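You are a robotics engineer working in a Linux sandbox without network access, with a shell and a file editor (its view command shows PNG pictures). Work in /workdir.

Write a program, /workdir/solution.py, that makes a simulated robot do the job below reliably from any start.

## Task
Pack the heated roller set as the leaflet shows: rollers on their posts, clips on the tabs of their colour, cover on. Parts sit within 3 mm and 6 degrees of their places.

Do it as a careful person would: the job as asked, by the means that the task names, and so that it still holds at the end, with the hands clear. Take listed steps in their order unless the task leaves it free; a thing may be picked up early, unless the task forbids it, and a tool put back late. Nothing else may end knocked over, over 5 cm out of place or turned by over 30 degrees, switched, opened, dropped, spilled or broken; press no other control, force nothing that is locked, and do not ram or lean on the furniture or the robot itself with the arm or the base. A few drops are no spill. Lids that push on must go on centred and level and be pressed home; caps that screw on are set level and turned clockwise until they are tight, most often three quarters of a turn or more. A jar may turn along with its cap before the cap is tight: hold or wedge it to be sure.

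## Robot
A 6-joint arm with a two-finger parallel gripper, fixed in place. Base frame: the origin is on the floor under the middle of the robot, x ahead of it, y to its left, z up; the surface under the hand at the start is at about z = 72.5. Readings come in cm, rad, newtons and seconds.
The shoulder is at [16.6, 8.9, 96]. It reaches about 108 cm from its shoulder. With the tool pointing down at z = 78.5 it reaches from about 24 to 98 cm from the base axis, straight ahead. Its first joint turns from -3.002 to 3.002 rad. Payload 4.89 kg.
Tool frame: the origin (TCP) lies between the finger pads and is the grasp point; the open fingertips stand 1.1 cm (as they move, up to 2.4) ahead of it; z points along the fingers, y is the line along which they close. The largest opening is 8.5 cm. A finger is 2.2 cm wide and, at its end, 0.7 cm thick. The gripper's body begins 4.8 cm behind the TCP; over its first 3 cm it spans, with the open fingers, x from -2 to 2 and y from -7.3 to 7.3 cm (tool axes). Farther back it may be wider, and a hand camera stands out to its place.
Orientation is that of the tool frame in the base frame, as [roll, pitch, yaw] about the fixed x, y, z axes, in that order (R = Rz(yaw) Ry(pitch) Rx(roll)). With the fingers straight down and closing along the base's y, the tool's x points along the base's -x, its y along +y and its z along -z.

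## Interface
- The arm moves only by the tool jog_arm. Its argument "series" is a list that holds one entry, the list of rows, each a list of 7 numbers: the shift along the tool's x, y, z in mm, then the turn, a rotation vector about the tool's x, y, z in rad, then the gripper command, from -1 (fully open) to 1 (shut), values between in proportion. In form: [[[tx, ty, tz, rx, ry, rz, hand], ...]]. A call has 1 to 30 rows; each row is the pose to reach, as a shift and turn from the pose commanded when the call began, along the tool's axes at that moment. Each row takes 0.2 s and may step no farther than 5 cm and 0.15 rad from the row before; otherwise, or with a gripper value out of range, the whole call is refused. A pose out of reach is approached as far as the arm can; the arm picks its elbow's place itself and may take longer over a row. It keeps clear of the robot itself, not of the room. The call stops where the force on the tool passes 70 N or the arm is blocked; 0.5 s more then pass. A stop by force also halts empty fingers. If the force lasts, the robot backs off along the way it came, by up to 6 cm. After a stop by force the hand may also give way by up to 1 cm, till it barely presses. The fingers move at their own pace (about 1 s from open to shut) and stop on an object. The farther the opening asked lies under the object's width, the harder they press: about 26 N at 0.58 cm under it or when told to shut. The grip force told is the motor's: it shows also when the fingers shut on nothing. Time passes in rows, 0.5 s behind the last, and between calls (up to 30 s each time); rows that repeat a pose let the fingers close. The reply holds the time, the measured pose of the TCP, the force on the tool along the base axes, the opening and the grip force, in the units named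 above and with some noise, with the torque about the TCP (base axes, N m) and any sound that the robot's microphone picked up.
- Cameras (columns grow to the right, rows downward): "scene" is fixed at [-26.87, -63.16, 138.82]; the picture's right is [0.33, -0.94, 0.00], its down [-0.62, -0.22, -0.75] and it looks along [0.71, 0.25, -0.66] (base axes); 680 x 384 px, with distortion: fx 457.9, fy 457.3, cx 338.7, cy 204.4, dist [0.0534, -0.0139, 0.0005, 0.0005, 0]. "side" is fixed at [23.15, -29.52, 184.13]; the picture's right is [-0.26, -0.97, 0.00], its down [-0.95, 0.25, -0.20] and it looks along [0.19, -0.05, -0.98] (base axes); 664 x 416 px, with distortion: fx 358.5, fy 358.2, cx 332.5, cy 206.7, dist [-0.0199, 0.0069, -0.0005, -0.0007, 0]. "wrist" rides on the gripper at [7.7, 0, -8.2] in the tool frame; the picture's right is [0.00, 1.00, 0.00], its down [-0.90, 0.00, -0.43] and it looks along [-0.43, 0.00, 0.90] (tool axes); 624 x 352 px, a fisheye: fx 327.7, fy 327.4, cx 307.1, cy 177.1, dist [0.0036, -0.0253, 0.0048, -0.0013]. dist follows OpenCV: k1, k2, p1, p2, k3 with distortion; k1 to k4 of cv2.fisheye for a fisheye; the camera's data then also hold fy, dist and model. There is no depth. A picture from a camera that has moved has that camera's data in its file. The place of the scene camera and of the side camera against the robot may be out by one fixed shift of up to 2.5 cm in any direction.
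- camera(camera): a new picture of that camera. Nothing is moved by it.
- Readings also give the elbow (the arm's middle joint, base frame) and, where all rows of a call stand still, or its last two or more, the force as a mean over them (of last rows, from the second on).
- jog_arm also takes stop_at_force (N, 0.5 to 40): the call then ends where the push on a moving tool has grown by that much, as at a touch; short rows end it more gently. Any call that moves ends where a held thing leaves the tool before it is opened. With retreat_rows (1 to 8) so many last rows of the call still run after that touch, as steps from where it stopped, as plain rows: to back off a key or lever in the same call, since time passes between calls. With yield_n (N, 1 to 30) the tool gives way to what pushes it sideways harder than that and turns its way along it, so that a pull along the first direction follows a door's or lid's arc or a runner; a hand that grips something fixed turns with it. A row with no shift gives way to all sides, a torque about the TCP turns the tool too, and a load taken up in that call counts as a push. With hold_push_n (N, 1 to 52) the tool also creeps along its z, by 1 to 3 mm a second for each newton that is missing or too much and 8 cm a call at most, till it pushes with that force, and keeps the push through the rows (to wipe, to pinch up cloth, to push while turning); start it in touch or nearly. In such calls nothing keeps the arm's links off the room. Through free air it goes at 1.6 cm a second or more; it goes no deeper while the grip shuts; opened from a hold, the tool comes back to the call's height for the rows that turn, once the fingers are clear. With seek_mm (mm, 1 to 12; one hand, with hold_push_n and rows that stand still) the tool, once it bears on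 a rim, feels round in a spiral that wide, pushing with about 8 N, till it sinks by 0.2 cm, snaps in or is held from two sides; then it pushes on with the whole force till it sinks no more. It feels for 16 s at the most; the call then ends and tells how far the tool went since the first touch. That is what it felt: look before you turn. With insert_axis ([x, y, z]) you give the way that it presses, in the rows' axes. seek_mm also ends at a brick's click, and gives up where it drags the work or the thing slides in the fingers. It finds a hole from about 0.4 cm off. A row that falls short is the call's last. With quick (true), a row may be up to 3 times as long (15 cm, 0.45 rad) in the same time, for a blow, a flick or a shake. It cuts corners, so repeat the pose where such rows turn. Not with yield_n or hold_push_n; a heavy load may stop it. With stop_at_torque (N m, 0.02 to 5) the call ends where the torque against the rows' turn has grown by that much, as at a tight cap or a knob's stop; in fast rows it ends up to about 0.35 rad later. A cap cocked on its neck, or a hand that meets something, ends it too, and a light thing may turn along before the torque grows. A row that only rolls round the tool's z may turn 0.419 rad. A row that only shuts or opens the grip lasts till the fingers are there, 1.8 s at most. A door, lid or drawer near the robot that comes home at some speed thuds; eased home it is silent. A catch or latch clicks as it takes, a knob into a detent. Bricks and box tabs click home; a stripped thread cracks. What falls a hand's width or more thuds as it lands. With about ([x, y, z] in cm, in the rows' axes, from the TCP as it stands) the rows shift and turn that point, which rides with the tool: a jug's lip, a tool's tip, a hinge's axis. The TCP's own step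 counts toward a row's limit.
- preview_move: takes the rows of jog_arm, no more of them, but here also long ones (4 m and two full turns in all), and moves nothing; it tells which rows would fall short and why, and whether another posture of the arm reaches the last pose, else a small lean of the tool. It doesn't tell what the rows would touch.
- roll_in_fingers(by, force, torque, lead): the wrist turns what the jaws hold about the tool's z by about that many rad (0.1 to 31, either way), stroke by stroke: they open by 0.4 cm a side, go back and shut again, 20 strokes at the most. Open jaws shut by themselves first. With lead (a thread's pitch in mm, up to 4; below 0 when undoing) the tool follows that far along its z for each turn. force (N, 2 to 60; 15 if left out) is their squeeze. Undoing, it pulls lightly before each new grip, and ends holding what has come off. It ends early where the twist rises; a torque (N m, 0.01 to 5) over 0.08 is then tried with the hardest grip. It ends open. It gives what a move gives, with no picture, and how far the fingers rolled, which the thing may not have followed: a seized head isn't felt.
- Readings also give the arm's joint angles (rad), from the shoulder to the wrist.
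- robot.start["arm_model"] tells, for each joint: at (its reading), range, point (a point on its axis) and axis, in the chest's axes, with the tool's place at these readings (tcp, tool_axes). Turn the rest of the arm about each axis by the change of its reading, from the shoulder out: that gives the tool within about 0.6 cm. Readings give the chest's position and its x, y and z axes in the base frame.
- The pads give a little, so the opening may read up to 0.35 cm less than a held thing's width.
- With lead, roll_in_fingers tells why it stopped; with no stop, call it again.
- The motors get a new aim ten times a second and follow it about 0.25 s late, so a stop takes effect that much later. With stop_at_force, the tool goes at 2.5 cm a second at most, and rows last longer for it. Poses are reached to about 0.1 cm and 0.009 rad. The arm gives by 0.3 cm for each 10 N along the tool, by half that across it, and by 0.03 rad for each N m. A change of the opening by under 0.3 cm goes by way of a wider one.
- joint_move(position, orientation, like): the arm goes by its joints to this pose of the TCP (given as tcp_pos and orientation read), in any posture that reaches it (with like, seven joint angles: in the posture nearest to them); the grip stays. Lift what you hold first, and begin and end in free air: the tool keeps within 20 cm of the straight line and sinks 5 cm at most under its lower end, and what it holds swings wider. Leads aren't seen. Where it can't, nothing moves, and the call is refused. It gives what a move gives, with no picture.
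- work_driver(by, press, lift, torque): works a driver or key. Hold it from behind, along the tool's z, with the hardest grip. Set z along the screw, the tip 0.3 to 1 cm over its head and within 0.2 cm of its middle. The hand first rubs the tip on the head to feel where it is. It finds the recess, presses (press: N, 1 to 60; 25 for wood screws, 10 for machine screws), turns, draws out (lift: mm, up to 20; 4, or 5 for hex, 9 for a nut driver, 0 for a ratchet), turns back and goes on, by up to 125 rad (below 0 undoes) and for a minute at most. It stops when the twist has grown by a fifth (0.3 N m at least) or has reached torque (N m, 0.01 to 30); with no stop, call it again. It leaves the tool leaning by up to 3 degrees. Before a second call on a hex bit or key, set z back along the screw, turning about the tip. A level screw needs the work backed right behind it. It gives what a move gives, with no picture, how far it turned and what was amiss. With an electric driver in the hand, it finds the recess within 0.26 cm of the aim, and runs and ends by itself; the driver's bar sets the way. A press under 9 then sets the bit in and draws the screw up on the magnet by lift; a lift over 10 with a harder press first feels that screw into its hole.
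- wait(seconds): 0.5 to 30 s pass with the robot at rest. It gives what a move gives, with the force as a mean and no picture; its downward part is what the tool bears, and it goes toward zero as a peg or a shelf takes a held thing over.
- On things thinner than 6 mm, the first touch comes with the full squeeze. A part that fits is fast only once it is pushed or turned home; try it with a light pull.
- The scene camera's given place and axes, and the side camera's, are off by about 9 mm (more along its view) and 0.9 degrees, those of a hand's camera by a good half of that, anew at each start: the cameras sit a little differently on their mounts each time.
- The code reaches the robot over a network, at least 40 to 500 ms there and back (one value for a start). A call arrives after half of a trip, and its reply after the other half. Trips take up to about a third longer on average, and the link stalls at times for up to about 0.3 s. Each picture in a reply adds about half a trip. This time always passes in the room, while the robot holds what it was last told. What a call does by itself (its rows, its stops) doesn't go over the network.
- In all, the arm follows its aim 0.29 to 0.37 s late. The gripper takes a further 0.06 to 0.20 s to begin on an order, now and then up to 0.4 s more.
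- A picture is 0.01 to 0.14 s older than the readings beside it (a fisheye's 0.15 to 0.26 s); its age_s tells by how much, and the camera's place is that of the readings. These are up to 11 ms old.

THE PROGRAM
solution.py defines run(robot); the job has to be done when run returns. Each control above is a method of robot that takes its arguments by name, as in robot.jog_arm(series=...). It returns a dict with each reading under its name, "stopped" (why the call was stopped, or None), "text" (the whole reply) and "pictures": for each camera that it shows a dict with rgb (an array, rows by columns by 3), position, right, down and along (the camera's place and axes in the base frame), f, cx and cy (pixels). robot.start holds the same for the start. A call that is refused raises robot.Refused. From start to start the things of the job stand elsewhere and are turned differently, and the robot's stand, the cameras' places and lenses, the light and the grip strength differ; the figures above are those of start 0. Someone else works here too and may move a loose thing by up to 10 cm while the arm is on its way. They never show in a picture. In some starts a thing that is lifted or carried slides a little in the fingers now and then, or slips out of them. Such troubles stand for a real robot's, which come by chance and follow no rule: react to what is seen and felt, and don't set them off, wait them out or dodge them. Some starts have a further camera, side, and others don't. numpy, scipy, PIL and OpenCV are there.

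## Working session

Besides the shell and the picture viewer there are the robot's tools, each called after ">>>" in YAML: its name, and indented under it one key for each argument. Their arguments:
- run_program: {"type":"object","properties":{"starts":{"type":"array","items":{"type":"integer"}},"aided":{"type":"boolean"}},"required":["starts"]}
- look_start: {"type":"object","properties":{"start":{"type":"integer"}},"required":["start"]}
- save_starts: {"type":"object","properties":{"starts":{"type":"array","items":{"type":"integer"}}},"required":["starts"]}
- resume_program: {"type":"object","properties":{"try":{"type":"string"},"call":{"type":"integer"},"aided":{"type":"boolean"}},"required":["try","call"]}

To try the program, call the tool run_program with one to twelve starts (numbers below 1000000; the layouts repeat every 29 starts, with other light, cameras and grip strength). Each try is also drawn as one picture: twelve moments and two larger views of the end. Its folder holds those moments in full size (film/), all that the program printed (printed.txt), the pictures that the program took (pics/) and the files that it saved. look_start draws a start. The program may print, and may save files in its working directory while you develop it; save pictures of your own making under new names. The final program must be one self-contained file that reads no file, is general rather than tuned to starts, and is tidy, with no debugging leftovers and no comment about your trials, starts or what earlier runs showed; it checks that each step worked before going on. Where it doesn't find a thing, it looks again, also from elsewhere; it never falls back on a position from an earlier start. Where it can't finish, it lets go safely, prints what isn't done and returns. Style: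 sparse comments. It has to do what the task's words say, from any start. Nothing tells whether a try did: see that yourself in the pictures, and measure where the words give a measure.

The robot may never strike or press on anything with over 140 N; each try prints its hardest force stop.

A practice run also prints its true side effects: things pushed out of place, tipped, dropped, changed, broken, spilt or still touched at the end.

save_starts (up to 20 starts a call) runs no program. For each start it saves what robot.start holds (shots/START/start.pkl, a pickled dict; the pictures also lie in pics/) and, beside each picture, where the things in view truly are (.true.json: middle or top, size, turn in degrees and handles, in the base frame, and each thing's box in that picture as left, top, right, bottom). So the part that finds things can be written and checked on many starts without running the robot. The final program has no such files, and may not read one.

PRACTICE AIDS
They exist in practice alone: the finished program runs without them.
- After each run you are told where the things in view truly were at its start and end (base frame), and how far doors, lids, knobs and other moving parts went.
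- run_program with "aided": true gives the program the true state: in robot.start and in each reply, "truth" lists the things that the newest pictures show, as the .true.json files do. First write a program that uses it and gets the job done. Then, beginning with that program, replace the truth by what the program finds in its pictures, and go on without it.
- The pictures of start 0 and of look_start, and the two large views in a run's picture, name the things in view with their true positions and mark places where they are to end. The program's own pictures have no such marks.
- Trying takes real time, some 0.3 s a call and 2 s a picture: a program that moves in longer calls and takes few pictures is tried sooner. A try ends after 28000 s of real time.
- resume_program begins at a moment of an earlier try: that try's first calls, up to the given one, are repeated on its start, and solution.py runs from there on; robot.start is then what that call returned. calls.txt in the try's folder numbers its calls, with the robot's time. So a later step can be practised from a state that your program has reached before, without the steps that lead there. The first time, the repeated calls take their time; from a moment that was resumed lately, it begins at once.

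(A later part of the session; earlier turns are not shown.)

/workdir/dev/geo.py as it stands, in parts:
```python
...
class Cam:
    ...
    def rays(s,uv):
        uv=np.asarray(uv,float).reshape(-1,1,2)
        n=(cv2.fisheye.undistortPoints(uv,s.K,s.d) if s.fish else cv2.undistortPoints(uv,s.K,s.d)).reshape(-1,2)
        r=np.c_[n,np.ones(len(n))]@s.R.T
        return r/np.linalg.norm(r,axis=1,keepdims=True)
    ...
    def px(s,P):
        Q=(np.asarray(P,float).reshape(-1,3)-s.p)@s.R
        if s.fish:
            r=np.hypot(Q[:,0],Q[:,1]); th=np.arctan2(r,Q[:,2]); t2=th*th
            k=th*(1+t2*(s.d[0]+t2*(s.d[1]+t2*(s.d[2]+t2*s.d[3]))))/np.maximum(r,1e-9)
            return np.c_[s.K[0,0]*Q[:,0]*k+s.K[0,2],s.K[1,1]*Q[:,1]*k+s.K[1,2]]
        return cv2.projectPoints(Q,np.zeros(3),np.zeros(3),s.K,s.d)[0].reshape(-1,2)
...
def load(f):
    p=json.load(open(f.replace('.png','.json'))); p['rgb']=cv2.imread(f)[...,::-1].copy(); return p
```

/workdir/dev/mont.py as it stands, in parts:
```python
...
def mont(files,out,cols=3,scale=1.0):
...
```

View /workdir/view/a.png

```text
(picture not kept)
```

```bash
cd /workdir; cat > dev/shape.py <<'EOF'
import sys; sys.path.insert(0,'/workdir/dev')
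from geo import *; from mont import mont
from scipy.optimize import least_squares
from scipy.spatial.transform import Rotation as Rot
from scipy.ndimage import map_coordinates, gaussian_filter1d
np.set_printoptions(precision=3,suppress=True,linewidth=160)
L=pickle.load(open('/workdir/runs/004_start0/log.pkl','rb'))
cams=[Cam(l['pic']) for l in L]
B=pickle.load(open('/workdir/dev/ba1.pkl','rb')); x=B['x']
for c in cams:
    c.p=c.p+c.R@x[:3]-[0.1,-.07,-.15]; c.R=c.R@Rot.from_rotvec(x[3:]).as_matrix()
    l=np.log(c.rgb.astype('f4')+6); c.a=l[...,0]-l[...,1]+.155; c.b=l[...,2]-l[...,1]-.13; c.g=c.rgb[...,1].astype('f4')
def like(c,k):
    a,b=c.a,c.b
    if k=='purple': v=(a*.6+b*.8-.05)/.38
    if k=='pink': v=(a-.12)/.32
    if k=='teal': v=(-a+.1)/.6
    if k=='knob': v=(a-.12)/.27
    return np.clip((v-.5)*1.6+.5,0,1)
class Crop:
    def __init__(s,cam,c,r,img,n=80):
        z=c-cam.p; d=np.linalg.norm(z); z=z/d; x=np.cross(cam.R[:,1],z); x/=np.linalg.norm(x)
        s.R=np.array([x,np.cross(z,x),z]).T; s.p=cam.p; s.f=n/2*d/r; s.n=n
        g=np.stack(np.meshgrid(np.arange(n),np.arange(n)),-1).reshape(-1,2)-(n-1)/2; s.g=g
        s.uv=cam.px(s.p+np.c_[g/s.f,np.ones(n*n)]@s.R.T).astype('f4').reshape(n,n,2)
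        s.obs=cv2.remap(img,s.uv[...,0],s.uv[...,1],cv2.INTER_LINEAR).ravel(); s.rgb=cv2.remap(cam.rgb,s.uv[...,0],s.uv[...,1],cv2.INTER_CUBIC); s.soft=s.f/328*.45
    def sd(s,parts):
        out=None
        for V in parts:
            q=(V-s.p)@s.R; q=q[:,:2]/q[:,2:]*s.f
            h=q[cv2.convexHull(q.astype('f4'),returnPoints=False).ravel()]
            e=np.roll(h,-1,0)-h; nn=np.c_[e[:,1],-e[:,0]]; nn/=np.linalg.norm(nn,axis=1,keepdims=True)+1e-9
            d=(s.g@nn.T-(h*nn).sum(1)).max(1); out=d if out is None else np.minimum(out,d)
        return out
    def res(s,parts): return 1/(1+np.exp(np.clip(s.sd(parts)/s.soft,-30,30)))-s.obs
    def show(s,parts,k=4):
        im=cv2.resize(s.rgb[...,::-1],None,fx=k,fy=k,interpolation=cv2.INTER_CUBIC); d=cv2.resize(s.sd(parts).reshape(s.n,s.n),None,fx=k,fy=k)
        im[abs(d)<.6/k]=(0,255,255); return im
def prism(prof,l): return np.array([[x,y,z] for y,z in prof for x in (-l/2,l/2)])
def place(parts,p,yaw): R=Rot.from_euler('z',yaw).as_matrix(); return [V@R.T+p for V in parts]
if __name__=='__main__':
    def clip(v):
        l,w,h,sl,sh,r,ch=v; w/=2; sl/=2
        top=[(s*(w-r+r*np.cos(t)),h-r+r*np.sin(t)) for s in(1,-1) for t in np.linspace(0,np.pi/2,4)]
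        return [prism(top+[(w,sh),(-w,sh)],l)]+[prism([(s*w,0),(s*(sl+ch),0),(s*sl,ch*1.5),(s*sl,h-r),(s*w,h-r)],l) for s in(1,-1)]
    cr=[Crop(cams[i],np.array([46.4,-20.7,74.2]),2.8,like(cams[i],'purple')) for i in range(18,24)]
    f=lambda v:place(clip(v[4:]),v[:3],v[3])
    s=least_squares(lambda v:np.concatenate([c.res(f(v)) for c in cr]),[46.4,-20.7,72.5,np.radians(-9),1.8,1.8,3.4,1,2.9,.4,.1],diff_step=None)
    print('clip',s.x,np.degrees(s.x[3])); ims=[c.show(f(s.x)) for c in cr]
    def knob(v):
        l,w,h,r=v; pts=[]
        for sx in(1,-1):
            for sy in(1,-1):
                for sz in(1,-1):
                    c=np.array([sx*(l/2-r),sy*(w/2-r),sz*(h/2-r)]); 
                    for d in [(1,0,0),(0,1,0),(0,0,1),(.707,.707,0),(.707,0,.707),(0,.707,.707)]: pts.append(c+r*np.array(d)*[sx,sy,sz])
        return [np.array(pts)]
    idx=list(range(26,32))
    # triangulate
    A=np.zeros((3,3));b=np.zeros(3)
    for i in idx:
        m=(like(cams[i],'knob')>.6).astype('u1'); n,lab,st,ce=cv2.connectedComponentsWithStats(m); k=1+st[1:,4].argmax(); r=cams[i].rays(ce[k])[0]; M=np.eye(3)-np.outer(r,r); A+=M; b+=M@cams[i].p
    c0=np.linalg.solve(A,b); print(c0)
    cr=[Crop(cams[i],c0,3.6,like(cams[i],'knob')) for i in idx]
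    f=lambda v:place(knob(v[4:]),v[:3],v[3])
    s=least_squares(lambda v:np.concatenate([c.res(f(v)) for c in cr]),[*c0,np.radians(45),5,1.2,1.8,.2])
    print('knob',s.x,np.degrees(s.x[3])); ims+=[c.show(f(s.x)) for c in cr]
    Q=B['pts'][12:]-[0.1,-.07,-.15]; u=B['u']; v=np.cross([0,0,1],u); C=Q.mean(0); C[2]=72.5; yaw=np.arctan2(v[1],v[0]); print('C',C,u,v)
    def tab(p):
        l,w,z0,z1,cw,chh=p; w/=2
        return [prism([(w,z0),(-w,z0),(w,z1-chh),(-w,z1-chh),(w-cw,z1),(cw-w,z1)],l)]
    for col,ys in (('teal',(-7,-4.2)),('pink',(-1.4,1.4)),('purple',(4.2,7))):
        c0=C+u*13+v*np.mean(ys)+[0,0,4.5]
        cr=[Crop(cams[i],c0,3.2,like(cams[i],col)) for i in (8,14,15,16,17,7,11)]
        f=lambda p:sum([place(tab(p[4:]),C+u*p[2*k]+v*p[2*k+1],yaw) for k in(0,1)],[])
        s=least_squares(lambda v:np.concatenate([c.res(f(v)) for c in cr]),[13,ys[0],13,ys[1],1.5,.8,3.4,5.6,.2,.3],loss='soft_l1',f_scale=.3)
        print(col,s.x); ims+=[c.show(f(s.x)) for c in cr[:6]]
    mont(ims,'/workdir/view/a.png',6,1)
EOF
time OPENBLAS_NUM_THREADS=1 python3 dev/shape.py
```

```text
clip [ 46.402 -20.729  72.641  -0.158   1.705   1.706   3.3     1.073   2.658   0.596   0.045] -9.067432804613908
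[ 82.166 -11.35   81.081]
knob [ 82.13  -11.27   81.227   0.788   5.774   1.337   2.062   0.236] 45.157187011556736
C [ 56.729 -33.019  72.5  ] [-0.707 -0.707  0.   ] [ 0.707 -0.707  0.   ]
teal [12.614 -7.227 12.615 -4.347  1.281  0.724  3.852  6.134  0.264  0.51 ]
pink [12.607 -1.434 12.606  1.446  1.53   0.965  3.849  6.288  0.596  0.504]
purple [12.621  4.349 12.622  7.188  1.415  0.812  3.821  5.985  0.11   0.571]
real	0m16.554s
user	0m14.349s
sys	0m2.023s
```

View /workdir/view/a.png

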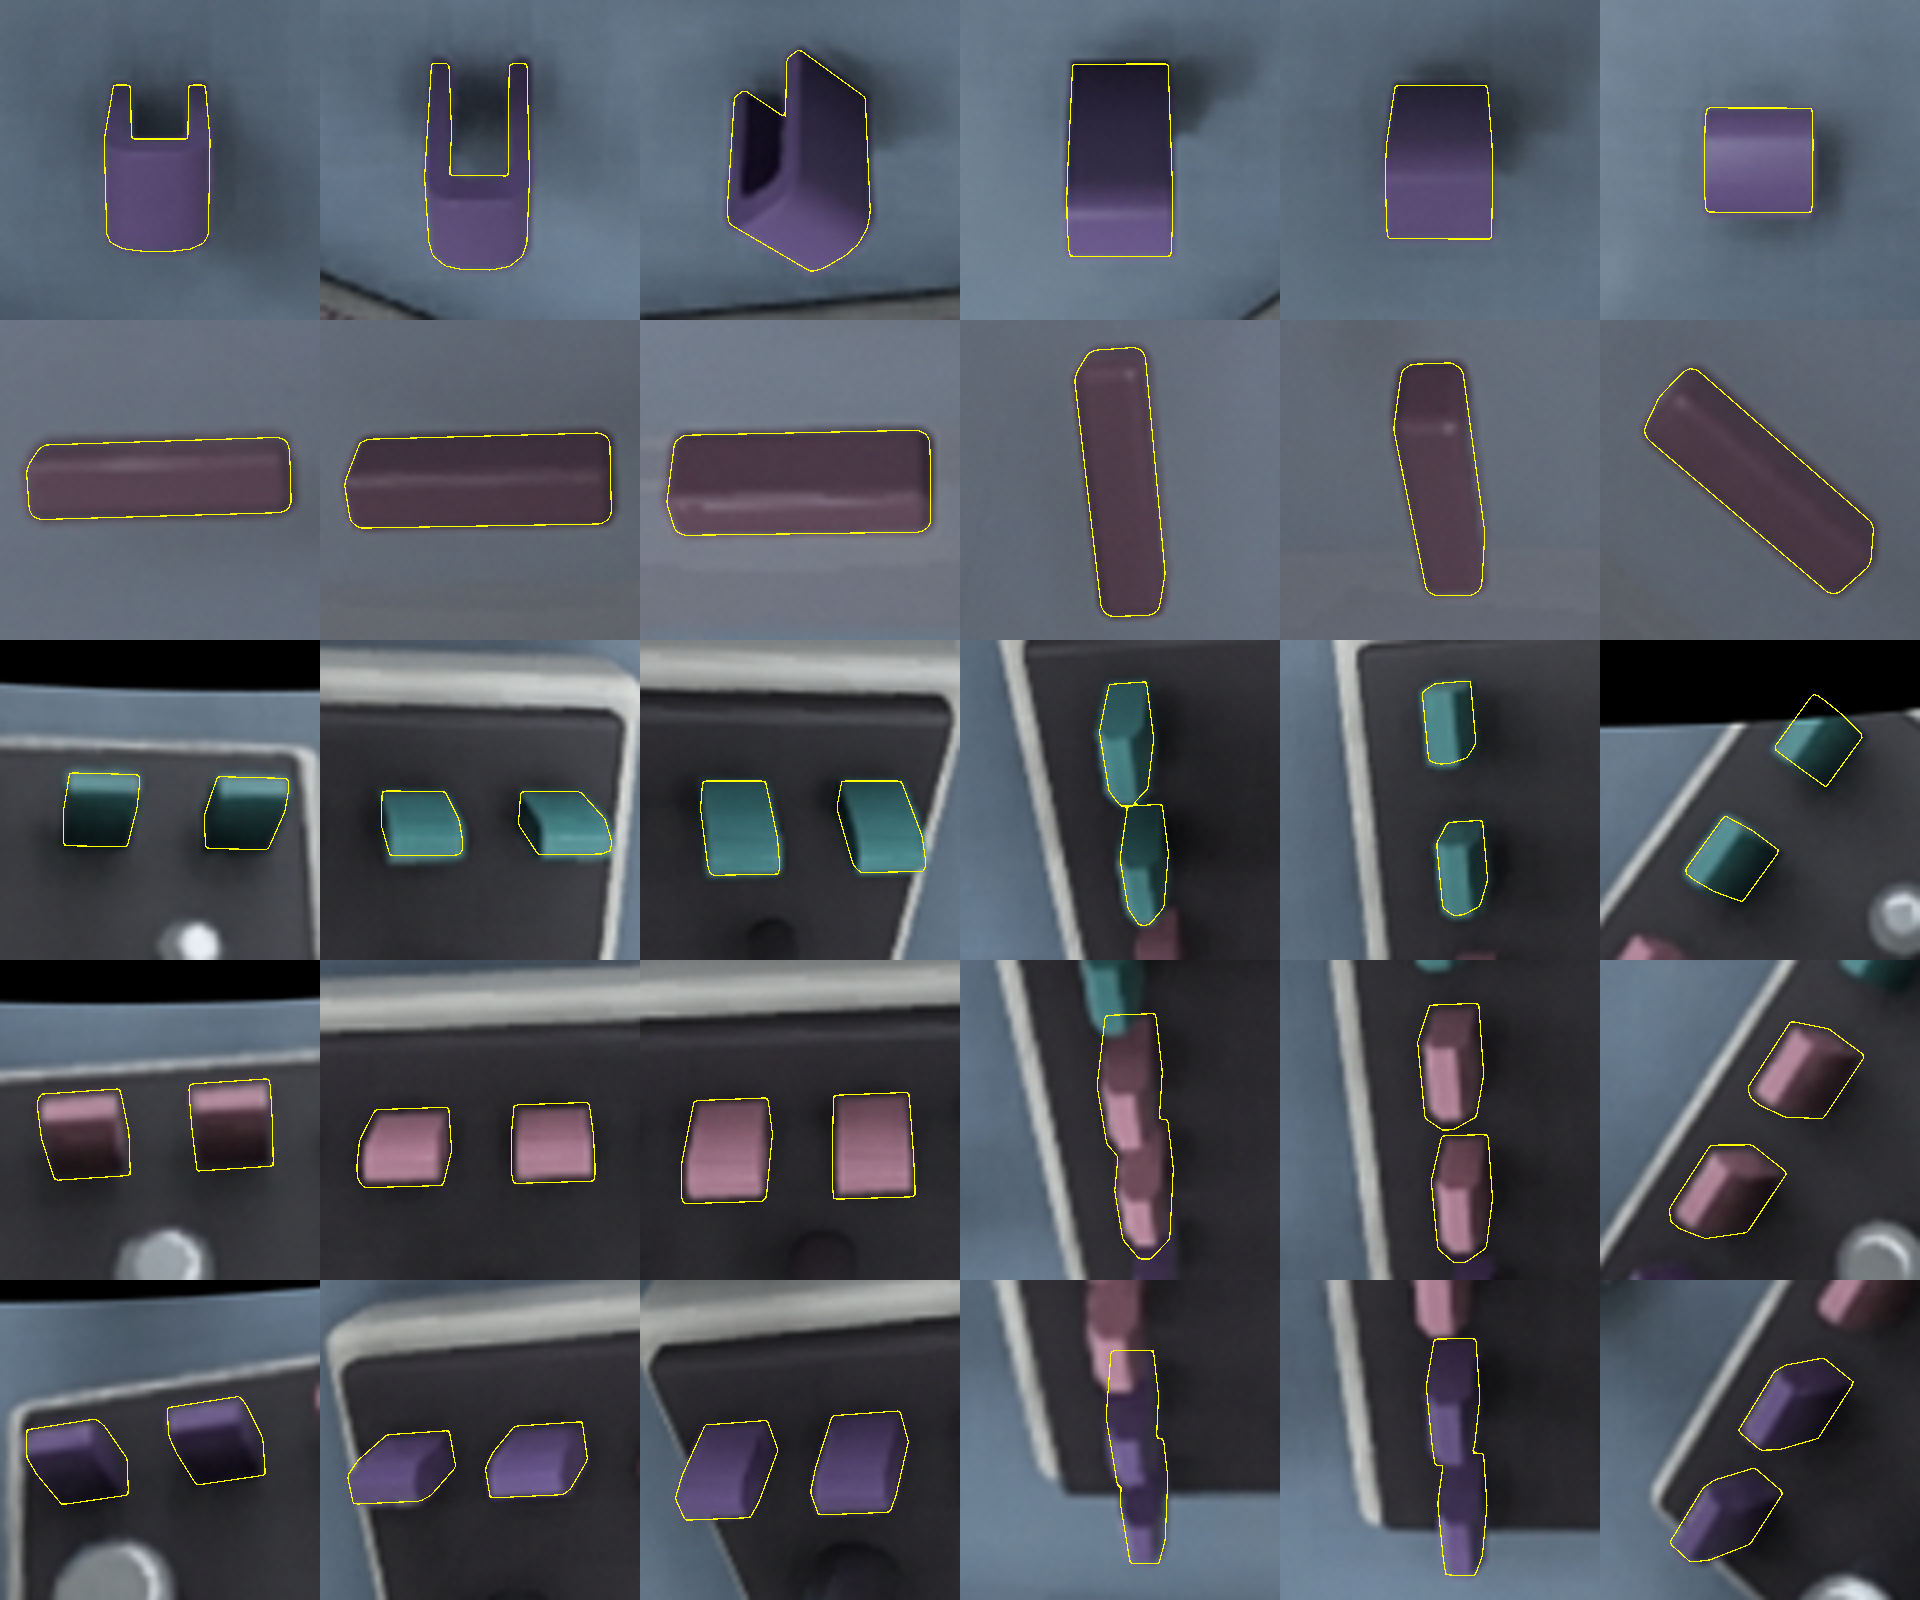

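```bash
cd /workdir; cat > dev/shape2.py <<'EOF'
from shape import *
Q=B['pts'][12:]-[0.1,-.07,-.15]; u=B['u']; v=np.cross([0,0,1],u); C=Q.mean(0); C[2]=72.5; yaw=np.arctan2(u[1],u[0])
def rbox(l,w,z0,z1,r,rt):
    pts=[]
    for sx in(1,-1):
        for sy in(1,-1):
            for t in np.linspace(0,np.pi/2,4):
                for rr,z in ((r,z0),(r,z1-rt),(r-rt*.3,z1-rt*.3),(r-rt,z1)):
                    pts.append([sx*(l/2-r+rr*np.cos(t)),sy*(w/2-r+rr*np.sin(t)),z])
    return [np.array(pts)]
def edgefit(idx,img,f,x0,c0,r,name):
    cr=[Crop(cams[i],c0,r,img(cams[i]),260) for i in idx]
    x0=np.array(x0,float)
    for band in (6,3):
        sub=[]
        import copy
        for c in cr:
            d=copy.copy(c); ok=(abs(c.sd(f(x0)))<band)&(c.uv[...,0].ravel()>2)&(c.uv[...,0].ravel()<620)&(c.uv[...,1].ravel()>2)&(c.uv[...,1].ravel()<np.where(abs(c.uv[...,0].ravel()-300)<110,348,215))
            d.g=c.g[ok]; d.obs=c.obs[ok]; sub.append(d)
        s=least_squares(lambda p:np.concatenate([c.res(f(p)) for c in sub]),x0,loss='soft_l1',f_scale=.2,max_nfev=25); x0=s.x
    print(name,s.x); return [c.show(f(s.x),2) for c in cr[:4]]
ims=[]
f=lambda p:place(rbox(p[3],p[4],p[5],p[6],p[7],p[8]),C+u*p[0]+v*p[1],yaw+p[2])
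ims+=edgefit((1,11,12,13,0,2,4,6,8,10,14,15,16),lambda c:np.clip((125-c.g)/60,0,1)*(c.a>.1)+(c.a<=.1)*np.clip((100-c.g)/50,0,1),f,[1.2,0,0,26,18,3,3.8,.4,.2],C+u*1.2+[0,0,3],18,'deck')
ims+=edgefit((1,11,12,13,0,2,4,6,8,10,14,15,16),lambda c:np.clip(c.a/.14,0,1),f,[1.2,0,0,27,19,.1,3,.6,.2],C+u*1.2+[0,0,3],19,'body')
K=np.array([82.13,-11.27,72.5])
f=lambda p:place(rbox(p[3],p[4],0,p[5],p[6],.1),K+[p[0],p[1],0],p[2])
ims+=edgefit((26,27,28,31,29,30),lambda c:np.clip((cv2.GaussianBlur(c.a,(0,0),.7)-.01)/.1,0,1),f,[0,0,.788,27,19,7.6,.3],K+[0,0,5],21,'cover')
mont(ims,'/workdir/view/a.png',4,1)
EOF
time OPENBLAS_NUM_THREADS=1 python3 dev/shape2.py
python3 - <<'EOF'
import sys; sys.path.insert(0,'/workdir/dev')
from shape import *
for i in (0,32,33,34,35,36): print(L[i]['w'])
def cr(i): return L[i]['pic']['rgb'][200:,:,::-1].copy()
g=lambda x:(255*(x/255.)**.5).astype('u1')
mont([g(cr(i)) for i in (27,33,35,36)],'/workdir/view/b.png',1,3)
EOF
```

```text
deck [ 1.766  0.054 -0.    25.631 17.617  2.952  3.763  0.292  0.277]
body [ 1.81   0.013 -0.001 26.978 19.002  0.431  3.467  0.51   0.8  ]
cover [ 0.011  0.02   0.789 25.908 17.885  7.405 -0.166]
8.52
6.42
4.25
2.97
1.94
0.0
real	0m22.106s
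user	0m20.200s
sys	0m1.909s
```

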